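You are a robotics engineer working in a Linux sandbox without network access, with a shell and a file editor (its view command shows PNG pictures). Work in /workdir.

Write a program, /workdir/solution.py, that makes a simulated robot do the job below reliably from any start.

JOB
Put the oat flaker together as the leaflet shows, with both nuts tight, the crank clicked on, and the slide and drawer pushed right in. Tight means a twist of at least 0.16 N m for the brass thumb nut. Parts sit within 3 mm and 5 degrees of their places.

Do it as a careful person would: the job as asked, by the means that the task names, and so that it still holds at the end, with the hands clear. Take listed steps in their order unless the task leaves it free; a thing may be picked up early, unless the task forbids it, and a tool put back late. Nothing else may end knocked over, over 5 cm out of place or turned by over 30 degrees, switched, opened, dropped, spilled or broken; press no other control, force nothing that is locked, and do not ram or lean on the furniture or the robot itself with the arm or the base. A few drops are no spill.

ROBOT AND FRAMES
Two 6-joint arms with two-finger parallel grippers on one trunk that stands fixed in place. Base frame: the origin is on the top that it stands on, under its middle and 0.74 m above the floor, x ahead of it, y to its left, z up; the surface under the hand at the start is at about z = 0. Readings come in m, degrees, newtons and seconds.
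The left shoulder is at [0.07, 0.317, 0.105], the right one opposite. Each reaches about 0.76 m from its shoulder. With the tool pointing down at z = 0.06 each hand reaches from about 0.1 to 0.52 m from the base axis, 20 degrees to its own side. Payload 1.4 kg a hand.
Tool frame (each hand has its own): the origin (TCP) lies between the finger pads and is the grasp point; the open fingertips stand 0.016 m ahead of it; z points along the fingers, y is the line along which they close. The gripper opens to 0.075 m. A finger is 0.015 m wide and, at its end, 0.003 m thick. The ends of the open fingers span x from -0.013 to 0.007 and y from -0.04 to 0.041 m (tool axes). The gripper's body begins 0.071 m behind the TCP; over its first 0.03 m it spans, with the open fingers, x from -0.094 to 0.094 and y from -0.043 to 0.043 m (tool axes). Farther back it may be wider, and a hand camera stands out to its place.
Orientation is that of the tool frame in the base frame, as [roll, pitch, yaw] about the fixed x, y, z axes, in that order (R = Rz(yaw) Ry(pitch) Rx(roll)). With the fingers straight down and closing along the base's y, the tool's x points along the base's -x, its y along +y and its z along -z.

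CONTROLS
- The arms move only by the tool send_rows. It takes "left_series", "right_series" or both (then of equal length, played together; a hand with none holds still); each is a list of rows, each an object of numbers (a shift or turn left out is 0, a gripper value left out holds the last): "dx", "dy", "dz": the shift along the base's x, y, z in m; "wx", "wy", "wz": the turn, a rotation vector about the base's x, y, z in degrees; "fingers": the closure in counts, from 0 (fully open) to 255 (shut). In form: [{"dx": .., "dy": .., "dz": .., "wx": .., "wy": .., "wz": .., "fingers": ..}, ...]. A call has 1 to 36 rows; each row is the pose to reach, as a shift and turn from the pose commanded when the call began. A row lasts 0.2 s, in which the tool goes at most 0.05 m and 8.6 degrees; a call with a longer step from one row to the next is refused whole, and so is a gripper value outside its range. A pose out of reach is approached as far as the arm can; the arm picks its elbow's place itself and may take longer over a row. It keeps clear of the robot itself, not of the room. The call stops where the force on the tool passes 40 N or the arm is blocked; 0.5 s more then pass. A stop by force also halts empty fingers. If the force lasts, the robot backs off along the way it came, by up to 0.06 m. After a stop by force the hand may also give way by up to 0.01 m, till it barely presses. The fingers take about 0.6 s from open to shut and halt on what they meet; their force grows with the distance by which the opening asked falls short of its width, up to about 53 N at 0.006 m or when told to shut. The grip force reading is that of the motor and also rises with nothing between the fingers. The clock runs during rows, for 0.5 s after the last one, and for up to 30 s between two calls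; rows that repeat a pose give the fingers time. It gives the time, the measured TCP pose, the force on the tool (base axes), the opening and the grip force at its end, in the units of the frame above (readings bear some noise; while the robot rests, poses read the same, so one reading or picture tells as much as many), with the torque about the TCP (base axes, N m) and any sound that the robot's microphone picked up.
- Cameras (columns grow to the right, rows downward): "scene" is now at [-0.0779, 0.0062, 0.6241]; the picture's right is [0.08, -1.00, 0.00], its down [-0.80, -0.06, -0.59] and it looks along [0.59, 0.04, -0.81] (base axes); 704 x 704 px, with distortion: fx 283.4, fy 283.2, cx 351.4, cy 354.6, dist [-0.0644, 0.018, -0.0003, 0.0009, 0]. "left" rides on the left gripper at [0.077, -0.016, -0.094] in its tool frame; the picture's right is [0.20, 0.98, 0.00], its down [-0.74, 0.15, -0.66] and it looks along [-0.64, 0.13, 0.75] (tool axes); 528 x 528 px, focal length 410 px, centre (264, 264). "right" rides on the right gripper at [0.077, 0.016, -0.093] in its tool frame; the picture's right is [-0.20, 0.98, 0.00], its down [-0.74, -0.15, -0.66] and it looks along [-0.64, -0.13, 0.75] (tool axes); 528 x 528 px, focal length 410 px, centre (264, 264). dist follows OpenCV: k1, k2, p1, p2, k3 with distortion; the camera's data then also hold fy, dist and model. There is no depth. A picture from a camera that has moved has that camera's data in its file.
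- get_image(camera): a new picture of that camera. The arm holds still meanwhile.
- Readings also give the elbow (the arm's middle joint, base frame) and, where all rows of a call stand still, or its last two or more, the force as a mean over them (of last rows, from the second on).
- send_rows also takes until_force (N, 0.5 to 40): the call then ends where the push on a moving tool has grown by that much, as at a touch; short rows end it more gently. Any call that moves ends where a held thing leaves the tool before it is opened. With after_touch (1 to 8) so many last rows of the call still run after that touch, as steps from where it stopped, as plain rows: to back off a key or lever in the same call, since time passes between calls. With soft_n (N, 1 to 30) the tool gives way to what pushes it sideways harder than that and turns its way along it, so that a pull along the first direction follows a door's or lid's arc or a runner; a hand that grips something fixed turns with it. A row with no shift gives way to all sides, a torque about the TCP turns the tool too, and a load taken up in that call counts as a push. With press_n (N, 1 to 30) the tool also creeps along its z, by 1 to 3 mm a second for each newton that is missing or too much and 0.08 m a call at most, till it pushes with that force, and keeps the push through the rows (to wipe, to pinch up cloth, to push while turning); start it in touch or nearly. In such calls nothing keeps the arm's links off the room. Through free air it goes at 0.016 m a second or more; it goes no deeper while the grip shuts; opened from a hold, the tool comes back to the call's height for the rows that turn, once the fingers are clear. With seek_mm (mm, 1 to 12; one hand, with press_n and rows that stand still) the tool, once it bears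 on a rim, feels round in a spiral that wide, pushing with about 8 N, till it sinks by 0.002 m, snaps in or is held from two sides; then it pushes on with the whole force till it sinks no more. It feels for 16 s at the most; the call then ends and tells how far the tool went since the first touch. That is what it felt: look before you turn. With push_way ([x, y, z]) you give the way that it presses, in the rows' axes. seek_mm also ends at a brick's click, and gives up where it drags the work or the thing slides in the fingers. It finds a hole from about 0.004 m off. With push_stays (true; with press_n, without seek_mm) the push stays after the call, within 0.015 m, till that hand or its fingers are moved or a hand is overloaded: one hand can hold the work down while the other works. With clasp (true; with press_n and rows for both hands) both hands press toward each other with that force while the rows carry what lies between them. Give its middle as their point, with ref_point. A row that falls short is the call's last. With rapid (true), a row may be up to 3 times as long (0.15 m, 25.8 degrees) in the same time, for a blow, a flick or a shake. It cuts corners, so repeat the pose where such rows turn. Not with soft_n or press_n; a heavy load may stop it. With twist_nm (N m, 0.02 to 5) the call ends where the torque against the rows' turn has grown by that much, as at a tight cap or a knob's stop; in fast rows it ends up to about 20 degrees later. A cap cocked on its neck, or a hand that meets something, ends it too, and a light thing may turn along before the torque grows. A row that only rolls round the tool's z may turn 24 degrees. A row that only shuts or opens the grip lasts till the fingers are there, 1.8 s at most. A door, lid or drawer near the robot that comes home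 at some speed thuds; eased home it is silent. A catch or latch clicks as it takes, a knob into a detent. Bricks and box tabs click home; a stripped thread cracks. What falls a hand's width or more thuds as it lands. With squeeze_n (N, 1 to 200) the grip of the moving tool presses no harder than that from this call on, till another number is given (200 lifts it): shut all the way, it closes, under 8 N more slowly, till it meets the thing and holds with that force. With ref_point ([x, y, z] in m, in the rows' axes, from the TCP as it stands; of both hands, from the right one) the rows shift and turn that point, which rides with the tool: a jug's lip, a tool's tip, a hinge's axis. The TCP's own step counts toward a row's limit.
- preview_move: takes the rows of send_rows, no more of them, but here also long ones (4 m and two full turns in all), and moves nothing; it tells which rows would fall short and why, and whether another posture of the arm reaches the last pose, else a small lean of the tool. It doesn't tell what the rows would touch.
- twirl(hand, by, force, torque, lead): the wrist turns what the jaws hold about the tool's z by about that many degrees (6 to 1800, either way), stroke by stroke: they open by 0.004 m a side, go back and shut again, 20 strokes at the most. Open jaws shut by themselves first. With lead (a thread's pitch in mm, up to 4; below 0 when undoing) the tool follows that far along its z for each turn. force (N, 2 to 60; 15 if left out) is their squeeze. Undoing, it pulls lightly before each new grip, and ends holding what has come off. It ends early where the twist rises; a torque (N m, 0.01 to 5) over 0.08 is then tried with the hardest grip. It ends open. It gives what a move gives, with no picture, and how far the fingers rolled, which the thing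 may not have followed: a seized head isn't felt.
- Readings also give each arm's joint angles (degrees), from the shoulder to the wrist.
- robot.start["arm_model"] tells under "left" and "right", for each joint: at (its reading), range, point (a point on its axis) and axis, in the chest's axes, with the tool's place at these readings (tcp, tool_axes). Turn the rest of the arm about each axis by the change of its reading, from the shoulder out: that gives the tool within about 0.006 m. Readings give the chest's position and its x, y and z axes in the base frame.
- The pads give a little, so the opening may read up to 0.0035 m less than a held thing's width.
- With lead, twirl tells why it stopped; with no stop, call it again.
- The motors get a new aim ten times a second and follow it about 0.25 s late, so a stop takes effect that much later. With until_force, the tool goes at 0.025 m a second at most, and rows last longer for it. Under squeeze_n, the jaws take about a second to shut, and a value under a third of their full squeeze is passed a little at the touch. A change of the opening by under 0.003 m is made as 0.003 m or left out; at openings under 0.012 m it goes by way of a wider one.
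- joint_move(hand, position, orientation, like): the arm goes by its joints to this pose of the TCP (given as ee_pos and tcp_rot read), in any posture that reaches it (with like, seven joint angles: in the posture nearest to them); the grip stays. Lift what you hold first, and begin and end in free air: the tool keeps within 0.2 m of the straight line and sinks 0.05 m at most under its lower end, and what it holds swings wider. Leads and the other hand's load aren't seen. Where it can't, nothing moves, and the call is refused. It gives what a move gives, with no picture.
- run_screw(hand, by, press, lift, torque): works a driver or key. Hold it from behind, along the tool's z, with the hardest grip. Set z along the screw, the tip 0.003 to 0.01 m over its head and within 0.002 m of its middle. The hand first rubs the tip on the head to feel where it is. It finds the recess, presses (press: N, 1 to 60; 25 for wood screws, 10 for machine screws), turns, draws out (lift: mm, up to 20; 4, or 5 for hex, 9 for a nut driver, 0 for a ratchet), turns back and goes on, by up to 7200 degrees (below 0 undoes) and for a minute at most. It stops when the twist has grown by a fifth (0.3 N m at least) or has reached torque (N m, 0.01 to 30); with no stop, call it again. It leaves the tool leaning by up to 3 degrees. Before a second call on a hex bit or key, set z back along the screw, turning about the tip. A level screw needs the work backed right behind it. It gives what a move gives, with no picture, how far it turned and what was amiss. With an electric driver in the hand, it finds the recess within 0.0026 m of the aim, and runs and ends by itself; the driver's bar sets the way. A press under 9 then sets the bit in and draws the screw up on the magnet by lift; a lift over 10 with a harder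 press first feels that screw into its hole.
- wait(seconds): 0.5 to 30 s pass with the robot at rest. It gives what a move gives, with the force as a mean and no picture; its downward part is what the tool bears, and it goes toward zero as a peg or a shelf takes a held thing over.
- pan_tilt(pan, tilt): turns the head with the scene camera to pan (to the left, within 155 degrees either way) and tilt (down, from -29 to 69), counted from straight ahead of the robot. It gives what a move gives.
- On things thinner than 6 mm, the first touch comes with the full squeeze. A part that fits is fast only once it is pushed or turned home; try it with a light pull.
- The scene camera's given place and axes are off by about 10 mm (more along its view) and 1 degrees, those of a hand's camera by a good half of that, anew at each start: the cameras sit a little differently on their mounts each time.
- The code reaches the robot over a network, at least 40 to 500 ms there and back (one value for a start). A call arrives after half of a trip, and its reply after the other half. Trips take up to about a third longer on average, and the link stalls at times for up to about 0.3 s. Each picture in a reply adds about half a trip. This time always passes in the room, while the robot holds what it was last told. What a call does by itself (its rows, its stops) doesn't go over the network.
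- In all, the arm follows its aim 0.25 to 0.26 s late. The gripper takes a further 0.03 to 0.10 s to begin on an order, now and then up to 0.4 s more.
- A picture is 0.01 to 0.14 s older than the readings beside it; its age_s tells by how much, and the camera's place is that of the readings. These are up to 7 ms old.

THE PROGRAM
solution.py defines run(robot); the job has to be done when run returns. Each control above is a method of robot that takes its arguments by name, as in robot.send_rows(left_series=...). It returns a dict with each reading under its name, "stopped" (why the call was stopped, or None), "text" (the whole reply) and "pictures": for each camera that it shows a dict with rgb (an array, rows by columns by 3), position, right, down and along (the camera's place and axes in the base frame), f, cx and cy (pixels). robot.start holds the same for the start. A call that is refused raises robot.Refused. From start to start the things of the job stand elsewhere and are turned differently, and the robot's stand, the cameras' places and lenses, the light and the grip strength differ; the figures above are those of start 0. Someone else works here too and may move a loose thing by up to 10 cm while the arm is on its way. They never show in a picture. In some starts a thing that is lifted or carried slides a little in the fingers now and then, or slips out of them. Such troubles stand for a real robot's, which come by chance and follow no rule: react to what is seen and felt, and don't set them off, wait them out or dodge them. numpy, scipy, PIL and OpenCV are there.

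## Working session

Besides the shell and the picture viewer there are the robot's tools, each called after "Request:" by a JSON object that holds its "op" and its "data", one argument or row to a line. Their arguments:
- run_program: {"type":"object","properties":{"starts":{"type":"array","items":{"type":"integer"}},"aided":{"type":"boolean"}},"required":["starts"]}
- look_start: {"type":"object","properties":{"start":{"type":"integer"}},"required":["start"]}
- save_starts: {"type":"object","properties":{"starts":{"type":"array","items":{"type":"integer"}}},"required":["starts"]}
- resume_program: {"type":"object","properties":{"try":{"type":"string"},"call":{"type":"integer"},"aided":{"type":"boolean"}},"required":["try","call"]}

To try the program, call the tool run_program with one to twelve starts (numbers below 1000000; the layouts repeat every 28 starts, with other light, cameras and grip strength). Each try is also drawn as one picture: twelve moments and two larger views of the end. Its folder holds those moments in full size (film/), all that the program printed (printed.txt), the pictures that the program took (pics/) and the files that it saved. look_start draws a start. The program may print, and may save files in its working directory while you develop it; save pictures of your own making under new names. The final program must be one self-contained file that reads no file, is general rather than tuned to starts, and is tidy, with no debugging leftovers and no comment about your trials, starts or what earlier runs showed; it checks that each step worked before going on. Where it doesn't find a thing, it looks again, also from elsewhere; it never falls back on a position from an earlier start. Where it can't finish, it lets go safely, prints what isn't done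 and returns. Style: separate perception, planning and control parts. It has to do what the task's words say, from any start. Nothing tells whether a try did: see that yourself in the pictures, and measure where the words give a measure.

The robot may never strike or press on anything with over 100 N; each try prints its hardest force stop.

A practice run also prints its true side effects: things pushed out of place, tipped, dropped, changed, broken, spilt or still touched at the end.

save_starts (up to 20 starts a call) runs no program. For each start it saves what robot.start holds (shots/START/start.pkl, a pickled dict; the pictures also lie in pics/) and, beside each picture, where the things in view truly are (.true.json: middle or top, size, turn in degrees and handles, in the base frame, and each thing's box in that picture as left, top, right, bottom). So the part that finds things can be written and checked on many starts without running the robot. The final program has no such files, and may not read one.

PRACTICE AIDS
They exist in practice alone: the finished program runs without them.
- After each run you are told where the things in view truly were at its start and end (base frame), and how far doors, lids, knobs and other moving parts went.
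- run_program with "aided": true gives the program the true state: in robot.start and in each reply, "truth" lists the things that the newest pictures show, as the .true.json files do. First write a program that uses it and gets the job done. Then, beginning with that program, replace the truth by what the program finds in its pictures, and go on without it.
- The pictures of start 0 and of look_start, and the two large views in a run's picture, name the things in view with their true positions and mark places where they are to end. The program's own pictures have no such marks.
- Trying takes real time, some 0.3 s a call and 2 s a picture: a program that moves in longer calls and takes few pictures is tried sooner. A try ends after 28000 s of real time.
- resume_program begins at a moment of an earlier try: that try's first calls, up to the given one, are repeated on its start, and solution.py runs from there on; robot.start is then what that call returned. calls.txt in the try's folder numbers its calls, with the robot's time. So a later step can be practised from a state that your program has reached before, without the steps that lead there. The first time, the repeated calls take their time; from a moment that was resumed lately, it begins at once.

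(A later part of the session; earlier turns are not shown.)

Request:
{"op": "run_program", "data": {
  "starts": [2,3,4,7,9,12,20,24]
}}

```text
start 2: the program ran to its end; ended at 1313 s after 659 calls; force stops 0; side effects: none; picture: runs/037_start2/film.png
truly, at the start (base frame, m): bronze bush middle [0.253, 0.35, 0.011], turned 179.0 degrees; bronze bush middle [0.375, 0.101, 0.011], turned 162.0 degrees; bronze bush middle [0.543, -0.052, 0.011], turned 138.0 degrees; bronze bush middle [0.332, 0.191, 0.011], turned -159.0 degrees; long roller middle [0.447, 0.164, 0.024], turned -175.0 degrees; short roller middle [0.509, 0.175, 0.024], turned 5.0 degrees; clear guard middle [0.144, 0.173, 0.035], turned -67.0 degrees; bearing clamp middle [0.472, 0.325, 0.012], turned -74.0 degrees; clear guard middle [0.189, 0.191, 0.035], turned -67.0 degrees; bearing clamp middle [0.398, 0.438, 0.012], turned 29.0 degrees; oat hopper middle [0.548, -0.17, 0.056], turned 90.0 degrees; feed slide middle [0.223, -0.275, 0.009], turned 95.0 degrees; hopper lid middle [0.524, -0.327, 0.02], turned -76.0 degrees; flake drawer middle [0.387, -0.501, 0.029], turned 70.0 degrees; brass thumb nut middle [0.212, -0.052, 0.008], turned -133.0 degrees; brass thumb nut middle [0.232, -0.185, 0.008], turned 75.0 degrees
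truly, at the end (base frame, m): bronze bush middle [0.335, -0.101, 0.119], turned -90.0 degrees; bronze bush middle [0.365, 0.001, 0.119], turned -90.0 degrees; bronze bush middle [0.365, -0.101, 0.119], turned 90.0 degrees; bronze bush middle [0.334, 0.001, 0.119], turned -90.0 degrees; long roller middle [0.334, -0.055, 0.119], turned -180.0 degrees; short roller middle [0.365, -0.05, 0.118], turned 0.0 degrees; clear guard middle [0.312, -0.05, 0.108], turned -90.0 degrees; bearing clamp middle [0.35, 0.002, 0.136], turned -90.0 degrees; clear guard middle [0.388, -0.05, 0.108], turned -90.0 degrees; bearing clamp middle [0.35, -0.101, 0.136], turned 94.0 degrees; oat hopper middle [0.548, -0.17, 0.056], turned 90.0 degrees; feed slide middle [0.223, -0.275, 0.009], turned 95.0 degrees; hopper lid middle [0.524, -0.327, 0.02], turned -76.0 degrees; flake drawer middle [0.387, -0.501, 0.029], turned 70.0 degrees; brass thumb nut middle [0.35, 0.001, 0.156], turned -156.0 degrees; brass thumb nut middle [0.35, -0.101, 0.156], turned 34.0 degrees
Gave up: no hand can take the crank to its place.
Not done: crank, hopper, slide, drawer, lid.

start 3: the program ran to its end; ended at 314 s after 171 calls; force stops 0; side effects: none; picture: runs/037_start3/film.png
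truly, at the start (base frame, m): bronze bush middle [0.231, 0.101, 0.011], turned 2.0 degrees; bronze bush middle [0.238, 0.043, 0.011], turned 104.0 degrees; bronze bush middle [0.496, 0.362, 0.011], turned -56.0 degrees; bronze bush middle [0.27, 0.147, 0.011], turned -83.0 degrees; long roller middle [0.429, 0.231, 0.024], turned 160.0 degrees; short roller middle [0.49, 0.216, 0.024], turned -20.0 degrees; clear guard middle [0.249, 0.31, 0.035], turned -68.0 degrees; bearing clamp middle [0.289, 0.431, 0.012], turned -130.0 degrees; clear guard middle [0.293, 0.328, 0.035], turned -68.0 degrees; bearing clamp middle [0.248, 0.22, 0.012], turned 113.0 degrees; oat hopper middle [0.507, -0.072, 0.056], turned -128.0 degrees; feed slide middle [0.276, -0.275, 0.009], turned 111.0 degrees; hopper lid middle [0.505, -0.328, 0.02], turned -69.0 degrees; flake drawer middle [0.285, -0.456, 0.029], turned 150.0 degrees; brass thumb nut middle [0.18, -0.137, 0.008], turned -107.0 degrees; brass thumb nut middle [0.102, -0.177, 0.008], turned -73.0 degrees
truly, at the end (base frame, m): bronze bush middle [0.335, 0.051, 0.119], turned 90.0 degrees; bronze bush middle [0.241, -0.006, 0.011], turned 95.0 degrees; bronze bush middle [0.366, -0.051, 0.119], turned -90.0 degrees; bronze bush middle [0.365, 0.051, 0.119], turned -90.0 degrees; long roller middle [0.429, 0.231, 0.024], turned 160.0 degrees; short roller middle [0.49, 0.216, 0.024], turned -20.0 degrees; clear guard middle [0.249, 0.31, 0.035], turned -68.0 degrees; bearing clamp middle [0.289, 0.431, 0.012], turned -130.0 degrees; clear guard middle [0.293, 0.328, 0.035], turned -68.0 degrees; bearing clamp middle [0.248, 0.22, 0.012], turned 113.0 degrees; oat hopper middle [0.507, -0.072, 0.056], turned -128.0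 degrees; feed slide middle [0.276, -0.275, 0.009], turned 111.0 degrees; hopper lid middle [0.505, -0.328, 0.02], turned -69.0 degrees; flake drawer middle [0.285, -0.456, 0.029], turned 150.0 degrees; brass thumb nut middle [0.18, -0.137, 0.008], turned -107.0 degrees; brass thumb nut middle [0.102, -0.177, 0.008], turned -73.0 degrees
Gave up: no hand can take the bush to its place.
Not done: front right bush, short roller, long roller, back guard, front guard, left clamp, right clamp, left nut, right nut, crank, hopper, slide, drawer, lid.

start 4: the program ran to its end; ended at 1744 s after 774 calls; force stops 0; side effects: none; picture: runs/037_start4/film.png
truly, at the start (base frame, m): bronze bush middle [0.165, -0.062, 0.011], turned 7.0 degrees; bronze bush middle [0.406, 0.225, 0.011], turned -166.0 degrees; bronze bush middle [0.258, 0.507, 0.011], turned 101.0 degrees; bronze bush middle [0.282, 0.255, 0.011], turned -60.0 degrees; long roller middle [0.38, 0.374, 0.024], turned 165.0 degrees; short roller middle [0.442, 0.363, 0.024], turned -15.0 degrees; clear guard middle [0.215, 0.378, 0.035], turned -70.0 degrees; bearing clamp middle [0.368, 0.537, 0.012], turned -116.0 degrees; clear guard middle [0.26, 0.395, 0.035], turned -70.0 degrees; bearing clamp middle [0.449, 0.638, 0.012], turned -30.0 degrees; oat hopper middle [0.594, 0.029, 0.056], turned 141.0 degrees; feed slide middle [0.268, -0.197, 0.009], turned -59.0 degrees; hopper lid middle [0.482, -0.396, 0.02], turned 178.0 degrees; flake drawer middle [0.246, -0.364, 0.029], turned 143.0 degrees; brass thumb nut middle [0.308, -0.024, 0.008], turned 177.0 degrees; brass thumb nut middle [0.248, -0.046, 0.008], turned -76.0 degrees
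truly, at the end (base frame, m): bronze bush middle [0.335, 0.151, 0.119], turned 90.0 degrees; bronze bush middle [0.335, 0.049, 0.119], turned 90.0 degrees; bronze bush middle [0.366, 0.049, 0.119], turned -90.0 degrees; long roller middle [0.335, 0.094, 0.118], turned -180.0 degrees; short roller middle [0.366, 0.101, 0.118], turned 0.0 degrees; clear guard middle [0.388, 0.1, 0.108], turned -90.0 degrees; bearing clamp middle [0.349, 0.151, 0.136], turned -90.0 degrees; clear guard middle [0.312, 0.1, 0.108], turned 90.0 degrees; bearing clamp middle [0.35, 0.05, 0.136], turned -90.0 degrees; oat hopper middle [0.669, 0.197, 0.05], turned -178.0 degrees; feed slide middle [0.243, 0.165, 0.009], turned 13.0 degrees; hopper lid middle [0.482, -0.396, 0.02], turned 178.0 degrees; flake drawer middle [0.246, -0.364, 0.029], turned 143.0 degrees; brass thumb nut middle [0.35, 0.151, 0.156], turned 158.0 degrees; brass thumb nut middle [0.35, 0.049, 0.156], turned -71.0 degrees; flaker crank middle [0.333, -0.015, 0.082], turned 180.0 degrees
Gave up: no hand can take the slide to its place.
Not done: slide, drawer, lid.

start 7: the program ran to its end; ended at 1493 s after 698 calls; force stops 0; side effects: none; picture: runs/037_start7/film.png
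truly, at the start (base frame, m): bronze bush middle [0.098, 0.179, 0.011], turned 100.0 degrees; bronze bush middle [0.566, -0.071, 0.011], turned 136.0 degrees; bronze bush middle [0.476, -0.144, 0.011], turned -36.0 degrees; bronze bush middle [0.179, 0.03, 0.011], turned -70.0 degrees; long roller middle [0.406, 0.099, 0.024], turned 155.0 degrees; short roller middle [0.465, 0.079, 0.024], turned -25.0 degrees; clear guard middle [0.28, 0.26, 0.035], turned -66.0 degrees; bearing clamp middle [0.446, 0.295, 0.012], turned -116.0 degrees; clear guard middle [0.324, 0.28, 0.035], turned -66.0 degrees; bearing clamp middle [0.188, 0.142, 0.012], turned -34.0 degrees; oat hopper middle [0.573, -0.315, 0.056], turned -139.0 degrees; feed slide middle [0.3, -0.378, 0.009], turned -65.0 degrees; hopper lid middle [0.464, -0.536, 0.02], turned -58.0 degrees; flake drawer middle [0.193, -0.555, 0.029], turned 34.0 degrees; brass thumb nut middle [0.246, -0.184, 0.008], turned -26.0 degrees; brass thumb nut middle [0.277, -0.256, 0.008], turned 108.0 degrees
truly, at the end (base frame, m): bronze bush middle [0.335, -0.049, 0.119], turned 90.0 degrees; bronze bush middle [0.365, -0.049, 0.119], turned -90.0 degrees; long roller middle [0.335, -0.106, 0.118], turned 180.0 degrees; short roller middle [0.365, -0.099, 0.119], turned 0.0 degrees; bearing clamp middle [0.349, -0.151, 0.136], turned 90.0 degrees; clear guard middle [0.312, -0.1, 0.108], turned -90.0 degrees; bearing clamp middle [0.349, -0.049, 0.136], turned -90.0 degrees; oat hopper middle [0.35, -0.099, 0.188], turned -90.0 degrees; feed slide middle [0.339, -0.099, 0.167], turned -90.0 degrees; hopper lid middle [0.349, -0.098, 0.257], turned 0.0 degrees; flake drawer middle [0.329, -0.1, 0.047], turned -89.0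 degrees; brass thumb nut middle [0.35, -0.049, 0.156], turned -91.0 degrees; flaker crank middle [0.333, -0.215, 0.082], turned 180.0 degrees
The flaker is put together.

start 9: the program ran to its end; ended at 1074 s after 684 calls; force stops 0; side effects: none; picture: runs/037_start9/film.png
truly, at the start (base frame, m): bronze bush middle [0.431, -0.014, 0.011], turned 15.0 degrees; bronze bush middle [0.305, 0.279, 0.011], turned -137.0 degrees; bronze bush middle [0.151, 0.254, 0.011], turned -170.0 degrees; long roller middle [0.403, 0.285, 0.024], turned -160.0 degrees; short roller middle [0.46, 0.312, 0.024], turned 20.0 degrees; clear guard middle [0.253, 0.402, 0.035], turned -111.0 degrees; bearing clamp middle [0.448, 0.46, 0.012], turned 14.0 degrees; clear guard middle [0.298, 0.385, 0.035], turned -111.0 degrees; bearing clamp middle [0.14, 0.491, 0.012], turned -150.0 degrees; oat hopper middle [0.597, 0.061, 0.056], turned 45.0 degrees; feed slide middle [0.284, -0.229, 0.009], turned 54.0 degrees; hopper lid middle [0.508, -0.235, 0.02], turned 66.0 degrees; flake drawer middle [0.309, -0.385, 0.029], turned 5.0 degrees; brass thumb nut middle [0.188, 0.101, 0.008], turned -28.0 degrees; brass thumb nut middle [0.192, 0.002, 0.008], turned 96.0 degrees; flaker crank middle [0.283, -0.03, 0.01], turned -25.0 degrees
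truly, at the end (base frame, m): bronze bush middle [0.335, 0.151, 0.119], turned -90.0 degrees; bronze bush middle [0.365, 0.151, 0.119], turned 90.0 degrees; bronze bush middle [0.365, 0.049, 0.119], turned -90.0 degrees; bronze bush middle [0.335, 0.049, 0.119], turned 90.0 degrees; long roller middle [0.335, 0.093, 0.118], turned 0.0 degrees; short roller middle [0.365, 0.1, 0.118], turned 0.0 degrees; clear guard middle [0.319, 0.278, 0.03], turned 91.0 degrees; bearing clamp middle [0.448, 0.46, 0.012], turned 14.0 degrees; clear guard middle [0.34, 0.498, 0.03], turned 158.0 degrees; oat hopper middle [0.597, 0.061, 0.056], turned 45.0 degrees; feed slide middle [0.284, -0.229, 0.009], turned 54.0 degrees; hopper lid middle [0.508, -0.235, 0.02], turned 66.0 degrees; flake drawer middle [0.309, -0.385, 0.029], turned 5.0 degrees; brass thumb nut middle [0.188, 0.101, 0.008], turned -28.0 degrees; brass thumb nut middle [0.192, 0.002, 0.008], turned 96.0 degrees; flaker crank middle [0.283, -0.03, 0.01], turned -25.0 degrees
Gave up: the guard does not go in.
Not done: back guard, front guard, left clamp, right clamp, left nut, right nut, crank, hopper, slide, drawer, lid.

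start 12: the program ran to its end; ended at 290 s after 136 calls; force stops 0; side effects: none; picture: runs/037_start12/film.png
truly, at the start (base frame, m): bronze bush middle [0.101, 0.066, 0.011], turned -95.0 degrees; bronze bush middle [0.474, -0.126, 0.011], turned -31.0 degrees; bronze bush middle [0.233, 0.14, 0.011], turned 89.0 degrees; bronze bush middle [0.234, 0.067, 0.011], turned 81.0 degrees; long roller middle [0.403, 0.058, 0.024], turned -145.0 degrees; short roller middle [0.451, 0.098, 0.024], turned 35.0 degrees; clear guard middle [0.365, 0.296, 0.035], turned -79.0 degrees; bearing clamp middle [0.19, 0.229, 0.012], turned -107.0 degrees; clear guard middle [0.412, 0.306, 0.035], turned -79.0 degrees; bearing clamp middle [0.489, 0.359, 0.012], turned -132.0 degrees; oat hopper middle [0.592, -0.155, 0.056], turned -119.0 degrees; feed slide middle [0.338, -0.345, 0.009], turned 100.0 degrees; hopper lid middle [0.582, -0.341, 0.02], turned -35.0 degrees; flake drawer middle [0.382, -0.509, 0.029], turned -126.0 degrees; brass thumb nut middle [0.149, -0.184, 0.008], turned 10.0 degrees; flaker crank middle [0.294, -0.246, 0.01], turned -9.0 degrees
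truly, at the end (base frame, m): bronze bush middle [0.335, -0.049, 0.119], turned 90.0 degrees; bronze bush middle [0.366, -0.049, 0.119], turned -90.0 degrees; bronze bush middle [0.365, -0.151, 0.119], turned 90.0 degrees; bronze bush middle [0.2, 0.021, 0.011], turned 80.0 degrees; long roller middle [0.403, 0.058, 0.024], turned -145.0 degrees; short roller middle [0.451, 0.098, 0.024], turned 35.0 degrees; clear guard middle [0.365, 0.296, 0.035], turned -79.0 degrees; bearing clamp middle [0.19, 0.229, 0.012], turned -107.0 degrees; clear guard middle [0.412, 0.306, 0.035], turned -79.0 degrees; bearing clamp middle [0.489, 0.359, 0.012], turned -132.0 degrees; oat hopper middle [0.592, -0.155, 0.056], turned -119.0 degrees; feed slide middle [0.338, -0.345, 0.009], turned 100.0 degrees; hopper lid middle [0.582, -0.341, 0.02], turned -35.0 degrees; flake drawer middle [0.382, -0.509, 0.029], turned -126.0 degrees; brass thumb nut middle [0.149, -0.184, 0.008], turned 10.0 degrees; brass thumb nut middle [0.233, -0.4, 0.008], turned -86.0 degrees
Gave up: no hand can take the bush to its place.
Not done: front right bush, short roller, long roller, back guard, front guard, left clamp, right clamp, left nut, right nut, crank, hopper, slide, drawer, lid.

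start 20: the program ran to its end; ended at 1310 s after 686 calls; force stops 0; side effects: none; picture: runs/037_start20/film.png
truly, at the start (base frame, m): bronze bush middle [0.223, -0.116, 0.011], turned 156.0 degrees; bronze bush middle [0.119, 0.099, 0.011], turned -62.0 degrees; bronze bush middle [0.173, 0.0, 0.011], turned -38.0 degrees; bronze bush middle [0.49, -0.007, 0.011], turned 157.0 degrees; long roller middle [0.444, 0.191, 0.024], turned -169.0 degrees; short roller middle [0.504, 0.21, 0.024], turned 12.0 degrees; clear guard middle [0.236, 0.238, 0.035], turned -82.0 degrees; bearing clamp middle [0.318, 0.154, 0.012], turned 37.0 degrees; clear guard middle [0.283, 0.245, 0.035], turned -82.0 degrees; bearing clamp middle [0.376, 0.427, 0.012], turned 40.0 degrees; oat hopper middle [0.494, -0.135, 0.056], turned -156.0 degrees; feed slide middle [0.246, -0.352, 0.009], turned -37.0 degrees; hopper lid middle [0.478, -0.465, 0.02], turned 2.0 degrees; flake drawer middle [0.331, -0.506, 0.029], turned 171.0 degrees; brass thumb nut middle [0.215, -0.175, 0.008], turned -75.0 degrees; brass thumb nut middle [0.132, -0.142, 0.008], turned 37.0 degrees
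truly, at the end (base frame, m): bronze bush middle [0.365, 0.001, 0.119], turned 90.0 degrees; bronze bush middle [0.335, 0.001, 0.119], turned 90.0 degrees; bronze bush middle [0.365, -0.101, 0.119], turned -90.0 degrees; bronze bush middle [0.335, -0.101, 0.119], turned -90.0 degrees; long roller middle [0.365, -0.055, 0.118], turned -180.0 degrees; short roller middle [0.335, -0.049, 0.118], turned -180.0 degrees; clear guard middle [0.312, -0.05, 0.108], turned -90.0 degrees; bearing clamp middle [0.349, 0.001, 0.136], turned 90.0 degrees; clear guard middle [0.388, -0.05, 0.108], turned -90.0 degrees; bearing clamp middle [0.35, -0.102, 0.136], turned 90.0 degrees; oat hopper middle [0.494, -0.135, 0.056], turned -156.0 degrees; feed slide middle [0.246, -0.352, 0.009], turned -37.0 degrees; hopper lid middle [0.478, -0.465, 0.02], turned 2.0 degrees; flake drawer middle [0.331, -0.506, 0.029], turned 171.0 degrees; brass thumb nut middle [0.35, 0.001, 0.156], turned -63.0 degrees; brass thumb nut middle [0.35, -0.101, 0.156], turned 12.0 degrees
Gave up: no hand can take the crank to its place.
Not done: crank, hopper, slide, drawer, lid.

start 24: the program ran to its end; ended at 1762 s after 608 calls; force stops 0; side effects: none; picture: runs/037_start24/film.png
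truly, at the start (base frame, m): bronze bush middle [0.147, 0.086, 0.011], turned 61.0 degrees; bronze bush middle [0.176, 0.234, 0.011], turned -120.0 degrees; bronze bush middle [0.207, -0.001, 0.011], turned 134.0 degrees; bronze bush middle [0.496, 0.136, 0.011], turned -130.0 degrees; long roller middle [0.391, 0.359, 0.024], turned -163.0 degrees; short roller middle [0.449, 0.383, 0.024], turned 17.0 degrees; clear guard middle [0.166, 0.454, 0.035], turned -98.0 degrees; clear guard middle [0.214, 0.447, 0.035], turned -98.0 degrees; bearing clamp middle [0.308, 0.55, 0.012], turned -88.0 degrees; oat hopper middle [0.625, 0.095, 0.056], turned 168.0 degrees; feed slide middle [0.423, -0.182, 0.009], turned -14.0 degrees; hopper lid middle [0.639, -0.176, 0.02], turned -29.0 degrees; flake drawer middle [0.36, -0.321, 0.029], turned -60.0 degrees; brass thumb nut middle [0.221, 0.103, 0.008], turned -40.0 degrees; brass thumb nut middle [0.234, -0.157, 0.008], turned -100.0 degrees; flaker crank middle [0.364, -0.067, 0.01], turned 0.0 degrees
truly, at the end (base frame, m): bronze bush middle [0.335, 0.151, 0.119], turned 90.0 degrees; bronze bush middle [0.335, 0.049, 0.119], turned 90.0 degrees; bronze bush middle [0.365, 0.049, 0.119], turned -90.0 degrees; bronze bush middle [0.365, 0.151, 0.119], turned -90.0 degrees; long roller middle [0.335, 0.093, 0.118], turned 180.0 degrees; short roller middle [0.365, 0.1, 0.119], turned 0.0 degrees; clear guard middle [0.166, 0.454, 0.035], turned -98.0 degrees; bearing clamp middle [0.443, 0.627, 0.012], turned 171.0 degrees; clear guard middle [0.214, 0.447, 0.035], turned -98.0 degrees; bearing clamp middle [0.308, 0.55, 0.012], turned -88.0 degrees; oat hopper middle [0.625, 0.095, 0.056], turned 168.0 degrees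; feed slide middle [0.423, -0.182, 0.009], turned -14.0 degrees; hopper lid middle [0.639, -0.176, 0.02], turned -29.0 degrees; flake drawer middle [0.36, -0.321, 0.029], turned -60.0 degrees; brass thumb nut middle [0.221, 0.103, 0.008], turned -40.0 degrees; brass thumb nut middle [0.234, -0.157, 0.008], turned -100.0 degrees
Gave up: no long roller is to be found.
Not done: long roller, back guard, front guard, left clamp, right clamp, left nut, right nut, crank, hopper, slide, drawer, lid.
```

```bash
cd /workdir; ls; wc -l src/*.py dev/*; ls runs | tail -20
```

```text
dev
old
pics
runs
shots
snap
solution.py
src
start0
view
     90 src/a_geometry.py
    127 src/b_shapes.py
    144 src/c_parts.py
     81 src/d_kinematics.py
    172 src/e_world.py
    233 src/f_vision.py
    294 src/g_perception.py
    166 src/g_survey.py
    388 src/h_planning.py
    149 src/h_seats.py
    138 src/i_control.py
    239 src/j_skills.py
    164 src/k_handling.py
    113 src/l_fastening.py
    129 src/m_job.py
      0 dev/__pycache__
     31 dev/basic.py
      0 dev/cache
   1878 dev/cal1.pkl
   1918 dev/cal2.pkl
   1884 dev/cal3.pkl
     29 dev/calrun.py
     16 dev/crop.py
      7 dev/ed.py
      4 dev/exp1.py
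     40 dev/exp2.py
     10 dev/exp3.py
     37 dev/feas.py
     91 dev/fitlab.py
     13 dev/frames.pkl
     83 dev/harness.py
     22 dev/inv.py
     42 dev/kin.py
     62 dev/lab.py
     10 dev/lag.py
      3 dev/lg.sh
      8 dev/logs.py
     16 dev/main1.py
     14 dev/ov.py
     45 dev/scale.py
     23 dev/scale2.py
     22 dev/seg.py
     23 dev/selfc.py
     70 dev/shapefit.py
     14 dev/sheet.py
     40 dev/survey.py
      9 dev/tri.py
     13 dev/weights.py
     25 dev/why.py
   9129 total
025_start16
026_start16
027_start16
028_start16
029_start16
030_start16
031_start16
032_start16
033_start16
034_start16
035_start16
036_start16
037_start12
037_start2
037_start20
037_start24
037_start3
037_start4
037_start7
037_start9wc: dev/__pycache__: Is a directory
wc: dev/cache: Is a directory
```

```bash
cd /workdir; cat src/a_geometry.py src/b_shapes.py src/c_parts.py
```

```text
import collections
import functools
import itertools

import cv2
import numpy as np
from scipy import ndimage
from scipy.optimize import least_squares
from scipy.sparse.csgraph import dijkstra
from scipy.spatial import ConvexHull, cKDTree
from scipy.spatial.transform import Rotation

# =====================================================================================
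# Geometry.  Poses are 4x4 matrices, lengths are metres and angles are degrees.
# =====================================================================================

MM = 0.001
X, Y, Z = np.eye(3)


def pose(position=(0, 0, 0), rotation=None):
    T = np.eye(4)
    T[:3, 3] = position
    if rotation is not None:
        T[:3, :3] = rotation
    return T


def shift(x=0.0, y=0.0, z=0.0):
    return pose((x, y, z))


def turn(axis, degrees):
    return pose(rotation=cv2.Rodrigues(np.asarray(axis, float) * np.radians(degrees))[0])


def flat_pose(x, y, yaw, z=0.0):
    return shift(x, y, z) @ turn(Z, yaw)


def inverse(T):
    return pose(-T[:3, :3].T @ T[:3, 3], T[:3, :3].T)


def apply(T, points):
    return np.asarray(points, float) @ T[:3, :3].T + T[:3, 3]


def yaw_of(T):
    return np.degrees(np.arctan2(T[1, 0], T[0, 0]))


def wrap(angle, period=360.0):
    return (angle + period / 2) % period - period / 2


def norm(v):
    return float(np.linalg.norm(v))


def unit(v):
    return np.asarray(v, float) / max(norm(v), 1e-12)


def rotation_vector(R):
    return np.degrees(Rotation.from_matrix(R[:3, :3]).as_rotvec())


def difference(A, B):
    """Shift and rotation vector that take pose A to pose B, in the axes they are given in."""
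    return np.r_[B[:3, 3] - A[:3, 3], rotation_vector(B[:3, :3] @ A[:3, :3].T)]


def displaced(T, step):
    """Pose T after a shift and a turn about its own origin, as given by difference()."""
    return pose(T[:3, 3] + step[:3], turn(step[3:], 1.0)[:3, :3] @ T[:3, :3])


def lifted(T, height):
    return shift(z=height) @ T


def between(A, B, step=0.01, step_angle=3.0):
    """Poses on the straight way from A to B, without A."""
    d = difference(A, B)
    n = max(1, int(np.ceil(max(norm(d[:3]) / step, norm(d[3:]) / step_angle))))
    return [displaced(A, d * i / n) for i in range(1, n + 1)]


FINGERS_DOWN = turn(Y, 180)
# =====================================================================================
# Shapes: unions of convex solids, with the points on their edges that a camera can see
# =====================================================================================


class Solid:
    """Convex hull of points given in millimetres.  Shallow creases count only as outlines."""

    def __init__(self, points, weight=1.0):
        self.points = np.array(points, float) * MM
        self.weight = weight
        hull = ConvexHull(self.points)
        self.planes = hull.equations[np.unique(np.round(hull.equations, 7), axis=0, return_index=True)[1]]
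        self.edges = []
        for i, (corners, neighbours) in enumerate(zip(hull.simplices, hull.neighbors)):
            for k, j in enumerate(neighbours):
                normals = hull.equations[[i, j], :3]
                if i < j and normals[0] @ normals[1] < 0.99999:
                    self.edges.append((*self.points[np.delete(corners, k)], *normals))


def block(xs, ys, zs, weight=1.0):
    return Solid(list(itertools.product(xs, ys, zs)), weight)


def ring(axis, middle, radius, level, sides=28):
    """Corners of a circle around a line along the given axis (0, 1 or 2)."""
    angles = np.arange(sides) * 2 * np.pi / sides
    flat = np.array(middle) + radius * np.stack([np.cos(angles), np.sin(angles)], 1)
    return np.insert(flat, axis, level, axis=1)


def lathed(axis, middle, profile, weight=1.0, sides=28):
    """Solid of revolution; the profile lists (place along the axis, radius)."""
    return Solid(np.vstack([ring(axis, middle, radius, level, sides) for level, radius in profile]), weight)


def rod(axis, middle, radius, ends, weight=1.0, sides=28):
    return lathed(axis, middle, [(end, radius) for end in ends], weight, sides)


class Shape:
    """Solids, plus lines drawn on them, sampled into edge points."""

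    def __init__(self, solids, lines=(), spacing=0.002, clear=False):
        self.solids, self.clear = solids, clear
        corners = np.vstack([s.points for s in solids])
        self.low, self.high = corners.min(0), corners.max(0)
        self.middle = (self.low + self.high) / 2
        self.radius = np.linalg.norm(corners - self.middle, axis=1).max()
        self.planes = np.vstack([s.planes for s in solids])
        self.first_plane = np.cumsum([0] + [len(s.planes) for s in solids[:-1]])
        self.boxes = np.array([(s.points.min(0), s.points.max(0)) for s in solids])
        self.corners = corners
        edges = [(*edge, s.weight) for s in solids for edge in s.edges if s.weight > 0]
        for line in lines:
            line = np.array(line, float) * MM
            edges += [(a, b, 0 * X, 0 * X, 1.0) for a, b in zip(line, line[1:])]
        rows = []
        for a, b, n1, n2, weight in edges:
            n = max(1, int(round(norm(b - a) / spacing)))
            share = weight * min(1.0, norm(b - a) / n / spacing)
            rows += [np.r_[a + (b - a) * (i + 0.5) / n, unit(b - a), n1, n2, share] for i in range(n)]
        rows = np.array(rows).reshape(-1, 13)
        rows = rows[self._on_crease(rows[:, :3], rows[:, 3:6], rows[:, 6:9], rows[:, 9:12])]
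        self.points, self.tangents, self.weights = rows[:, :3], rows[:, 3:6], rows[:, 12]
        self.normals = rows[:, 6:12].reshape(-1, 2, 3)
        self.smooth = (self.normals[:, 0] * self.normals[:, 1]).sum(1) > 0.92

    def depth(self, points):
        """Roughly how far outside the shape the points are; negative inside."""
        heights = points @ self.planes[:, :3].T + self.planes[:, 3]
        return np.maximum.reduceat(heights, self.first_plane, axis=1).min(1)

    def distance(self, points):
        """Like depth, but close to the true distance off edges and corners too."""
        heights = np.maximum.reduceat(points @ self.planes[:, :3].T + self.planes[:, 3], self.first_plane, axis=1)
        beyond = np.maximum(np.maximum(self.boxes[:, 0] - points[:, None], points[:, None] - self.boxes[:, 1]), 0)
        return np.where(heights > 0, np.maximum(heights, np.sqrt((beyond * beyond).sum(2))), heights).min(1)

    def spheres(self):
        """Rows of x, y, z, radius that stand for the shape when it is carried."""
        points = np.vstack([self.corners, self.points])
        cells = np.round(points / np.clip(self.radius / 5, 0.008, 0.018))
        points = points[np.unique(cells, axis=0, return_index=True)[1]]
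        return np.c_[points, np.zeros(len(points))]

    def _on_crease(self, points, tangents, n1, n2):
        """Drops the edge points that are buried, or that lie on a flat joint of two solids."""
        if len(points) == 0:
            return np.zeros(0, bool)
        across = np.cross(tangents, n1)
        angles = (np.arange(24) + 0.37) * np.pi / 12
        filled = sum(self.depth(points + 5e-5 * (np.cos(a) * n1 + np.sin(a) * across)) < 0 for a in angles)
        shallow = (n1 * n2).sum(1) > 0.92
        return (filled < 24) & ((filled != 12) | shallow) | (np.abs(n1).sum(1) == 0)

    def hides(self, eye, points, grow=0.0):
        """Which of the points are behind the shape as seen from the eye, both in its own frame."""
        rays = points - eye
        length = np.linalg.norm(rays, axis=1)
        to_middle = self.middle - eye
        along = rays @ to_middle / length
        near = (to_middle @ to_middle - along ** 2 < (self.radius + grow) ** 2) & (length > along - self.radius)
        hidden = np.zeros(len(points), bool)
        if near.any():
            height = self.planes[:, :3] @ eye + self.planes[:, 3] - grow + 4e-5
            slope = (rays[near] / length[near, None]) @ self.planes[:, :3].T
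            reach = -height / np.where(np.abs(slope) < 1e-9, 1e-9, slope)
            enter = np.maximum.reduceat(np.where(slope <= -1e-9, reach, 0), self.first_plane, axis=1)
            leave = np.minimum.reduceat(np.where(slope > -1e-9, reach, 9), self.first_plane, axis=1)
            hidden[near] = ((enter < leave) & (enter < length[near, None] - 3e-4)).any(1)
        return hidden

    def seen_from(self, eye):
        """Indices of the edge points that the shape itself leaves visible from the eye."""
        facing = np.einsum("nkj,nj->nk", self.normals, eye - self.points) > 0
        drawn = ~self.normals.any(axis=(1, 2))
        index = np.flatnonzero(np.where(self.smooth, facing[:, 0] != facing[:, 1], facing.any(1) | drawn))
        return index[~self.hides(eye, self.points[index])]


def merged(members):
    """One shape out of pairs of a shape and its pose."""
    return Shape([Solid(apply(T, solid.points) / MM, solid.weight) for shape, T in members for solid in shape.solids],
                 spacing=0.003)
# =====================================================================================
# The things, in millimetres.  Each is drawn as it sits in the flaker: x to the back, y to the left.
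# =====================================================================================

BOTH = (1, -1)
CHEEK_TOP, STUD_TOP, STUD_Y, SLOT_X, GROOVE_X = 130.5, 157.6, 51.3, 15.55, 38.15
SLOT_FLOOR, GROOVE_FLOOR, BASE_TOP, CHEEK_IN, CHEEK_OUT, CHEEK_END = 107.9, 78.8, 17.8, 39.35, 63.15, 50.0
HOPPER_TOP, HOPPER_FRONT, MOUTH = 106.2, 42.0, (20.1, 25.0)


def circle(axis, middle, radius, level):
    corners = ring(axis, middle, radius, level)
    return np.vstack([corners, corners[:1]])


def knob(axis, middle, radius, start, end):
    edge = np.sign(end - start)
    return lathed(axis, middle, [(start, radius - 3), (start + edge, radius - 1), (start + 3 * edge, radius),
                                 (end - 3 * edge, radius), (end - edge, radius - 1), (end, radius - 3)], 0.3, 20)


def frame_shape():
    solids = [block((-75.3, 59.6), (-75.3, 75.3), (1.5, BASE_TOP)),
              block((41.8, CHEEK_END), (-CHEEK_IN, CHEEK_IN), (BASE_TOP, 76.1)), block((-3, 23), (-101, 101), (0, 7), 0)]
    for side in BOTH:
        ys, upper = (CHEEK_IN * side, CHEEK_OUT * side), (GROOVE_FLOOR, CHEEK_TOP)
        solids += [block((-CHEEK_END, CHEEK_END), ys, (BASE_TOP, GROOVE_FLOOR)),
                   block((-24.1, 24.1), ys, (GROOVE_FLOOR, SLOT_FLOOR)), block((-7, 7), ys, (SLOT_FLOOR, CHEEK_TOP)),
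                   rod(2, (0, side * STUD_Y), 2.8, (CHEEK_TOP, STUD_TOP), 0.7, 18)]
        for end in BOTH:
            solids += [block((24.1 * end, 35.8 * end), ys, upper), block((40.5 * end, CHEEK_END * end), ys, upper),
                       block((35.8 * end, 40.5 * end), (44.3 * side, CHEEK_OUT * side), upper)]
    return Shape(solids, spacing=0.0025)


def bush_shape():
    solids = [block((-4.7, 4.7), (-15.4, 15.4), (0.3, 5.6), 0.6)]
    for side in BOTH:
        solids.append(block((4.7 * side, 8 * side), (-15.4, 15.4), (0.3, 21.4)))
        solids += [block((8 * side, 10.85 * side), (13 * end, 15.4 * end), (0.3, 21.4)) for end in BOTH]
    return Shape(solids, spacing=0.001)


def roller_shape(right_end, *collar):
    drum = lathed(1, (0, 0), [(-34, 14), (-33, 15), (33, 15), (34, 14)], 0.6)
    return Shape([drum, rod(1, (0, 0), 4, (-right_end, 80), sides=18), *collar], spacing=0.0015)


def clamp_shape():
    feet = [block((end * SLOT_X - 3.3, end * SLOT_X + 3.3), (-8.1, 8.1), (-7.5, 0)) for end in BOTH]
    return Shape([block((-31, 31), (-12, 12), (0, 17)), *feet], [circle(2, (0, 0), 3.5, 17)], 0.001)


def crank_shape():
    grip = lathed(1, (0, -75), [(-20, 7.5), (-23, 9.6), (-72, 9.6), (-75, 7.5)], 0.7, 20)
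    arm = Solid(np.vstack([ring(1, (0, z), 6.7, y, 16) for z in (0, -75) for y in (-19.7, -13.7)]))
    return Shape([rod(1, (0, 0), 10, (-19.7, 0)), arm, grip], spacing=0.0012)


def hopper_shape():
    solids = [block((31.8 * end, 35.2 * end), (-36, 36), (-6, 0), 0.5) for end in BOTH]
    sections = ((HOPPER_FRONT, 37.8, 40), (31.9, 20.8, 40), (60.2, 60.2, 92.7), (54.3, 54.3, 92.7))
    for side in BOTH:
        wall = (54.3 * side, 60.2 * side)
        solids += [block(wall, (-60.2, 60.2), (92.7, HOPPER_TOP)), block((-54.3, 54.3), wall, (92.7, HOPPER_TOP)),
                   block((31.9 * side, HOPPER_FRONT * side), (-37.8, 37.8), (0, 40)),
                   block((-31.9, 31.9), (20.8 * side, 37.8 * side), (0, 40)),
                   Solid([(x * side, y * end, z) for x, y, z in sections for end in BOTH]),
                   Solid([(x * end, y * side, z) for x, y, z in sections for end in BOTH])]
    slot = [(-HOPPER_FRONT, 26.4 * side, MOUTH[level]) for side, level in ((1, 0), (-1, 0), (-1, 1), (1, 1), (1, 0))]
    return Shape(solids, [slot])


def slide_shape():
    return Shape([block((0, 78.2), (-25.5, 25.5), (0, 3.4)), block((-15.5, 0), (-14.45, 14.45), (0, 17.2))], spacing=0.0012)


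def drawer_shape():
    solids = [block((0, 90.2), (-38.2, 38.2), (0, 3.5)), block((-7.85, 0), (-45.9, 45.9), (0, 56.5))]
    solids += [block((0, 90.2), (38.2 * side, 33.5 * side), (3.5, 51.2)) for side in BOTH]
    solids += [block(xs, (-33.5, 33.5), (3.5, 51.2)) for xs in ((0, 3.7), (85.5, 90.2))]
    return Shape(solids + [rod(0, (0, 29.8), 5.5, (-7.85, -18.7), 0.5, 18), knob(0, (0, 29.8), 11, -18.7, -30.1)])


def lid_shape():
    return Shape([block((-61.2, 61.2), (-61.2, 61.2), (0, 7.8)), block((-53.2, 53.2), (-53.2, 53.2), (-6, 0), 0.3),
                  rod(2, (0, 0), 6.1, (7.8, 25.5), 0.5, 18), knob(2, (0, 0), 12.9, 25.5, 32.7)])


def rest_shape():
    bars = [block((-47, 47), (side * 46, side * 58), (0, 24), 0.5) for side in BOTH]
    return Shape(bars + [block((-12, 12), (-46, 46), (0, 4.2), 0.3)])


def leaflet_shape():
    board = [(x + thickness, y, z) for x, z in ((0, 0), (137, 264)) for y in (-211, 211) for thickness in (0, 2)]
    return Shape([Solid(board), block((2, 190), (-211, 211), (0, 3), 0)], spacing=0.006)


FRAME, BUSH, CLAMP, CRANK = frame_shape(), bush_shape(), clamp_shape(), crank_shape()
HOPPER, SLIDE, DRAWER, LID, REST = hopper_shape(), slide_shape(), drawer_shape(), lid_shape(), rest_shape()
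SHORT_ROLLER = roller_shape(80)
LONG_ROLLER = roller_shape(92, rod(1, (0, 0), 8, (-80, -72), 1.5))
LEAFLET, BOWL = leaflet_shape(), Shape([lathed(2, (0, 0), [(0, 35), (35, 72), (74, 95)])], spacing=0.004)
GUARD = Shape([block((-1.9, 1.9), (-43.5, 43.5), (0, 60))], spacing=0.0015, clear=True)
GUARD_BLOCK = Shape([block((-38, 38), (-30, 30), (0, 17.7))])
NUT = Shape([rod(2, (0, 0), 11.9, (0, 16))], [circle(2, (0, 0), 4.1, z) for z in (0, 16)], 0.001)

FINGER_OUTLINE = np.array([(-57.9, 2.86, -43.8), (-16.65, 0.05, 1.85), (-4.2, 0.05, 15.6), (6.1, 0.05, 15.65),
                           (6.85, 2.7, 16), (7, 7.55, -11.6), (7.1, 22.9, -48.8)])


@functools.lru_cache(maxsize=None)
def hand_shape(opening_mm):
    """The fingers and the gripper's body in the tool frame; they only hide other things."""
    knee = [(-28, 1, -11.6), (-28, 7.5, -11.6), (7, 0.5, -11.6), FINGER_OUTLINE[5]]
    blade = [*FINGER_OUTLINE[1:5], (-4.2, 2.7, 15.6), *knee]
    root = [(7.2, 30, -68), (7.2, 2.5, -68), (-85, 3, -68), (-85, 26, -68), *knee]
    solids = [Solid((np.array(points) + [0, opening_mm / 2, 0]) * [1, side, 1], 0)
              for points in (blade, root) for side in BOTH]
    return Shape(solids + [block((-97, 8), (-48, 48), (-92, -66), 0), rod(2, (-44, 0), 32, (-92, -180), 0, 8)])


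def outline_shape(opening_mm):
    """The outline of the fingers as the hand's own camera sees it."""
    lines = [(FINGER_OUTLINE + [0, opening_mm / 2, 0]) * [1, side, 1] for side in BOTH]
    return Shape([block((-94, 8), (-48, 48), (-110, -100), 0)], lines, 0.001)


FINGER_SECTIONS = [(14.2, -5.4, 3), (11, -8.4, 3.3), (7, -12, 4), (2, -16.5, 5), (-4, -22, 6), (-12, -29, 8),
                   (-22, -38, 12), (-34, -49, 17), (-48, -62, 23), (-60, -97, 25)]
BODY_SPHERES = [(x, y, -82, 20) for x in (-80, -45, -10) for y in (-26, 0, 26)] + [
    (-44, 0, -112, 34), (-44, 0, -150, 38), (10, 0, -112, 14), (35, 0, -110, 14), (60, 0, -108, 14)]


@functools.lru_cache(maxsize=None)
def hand_spheres(opening_mm, camera_y_mm):
    """Rows of x, y, z, radius that cover the hand, in the tool frame."""
    rows = BODY_SPHERES + [(87, camera_y_mm, -105, 20)]
    for z, far, thickness in FINGER_SECTIONS:
        radius = thickness / 2
        for x in np.linspace(far + radius, 7 - radius, int((7 - far - thickness) / max(4, 1.6 * radius)) + 2):
            rows += [(x, side * (opening_mm / 2 + radius), z, radius) for side in BOTH]
    return np.array(rows) * MM
```

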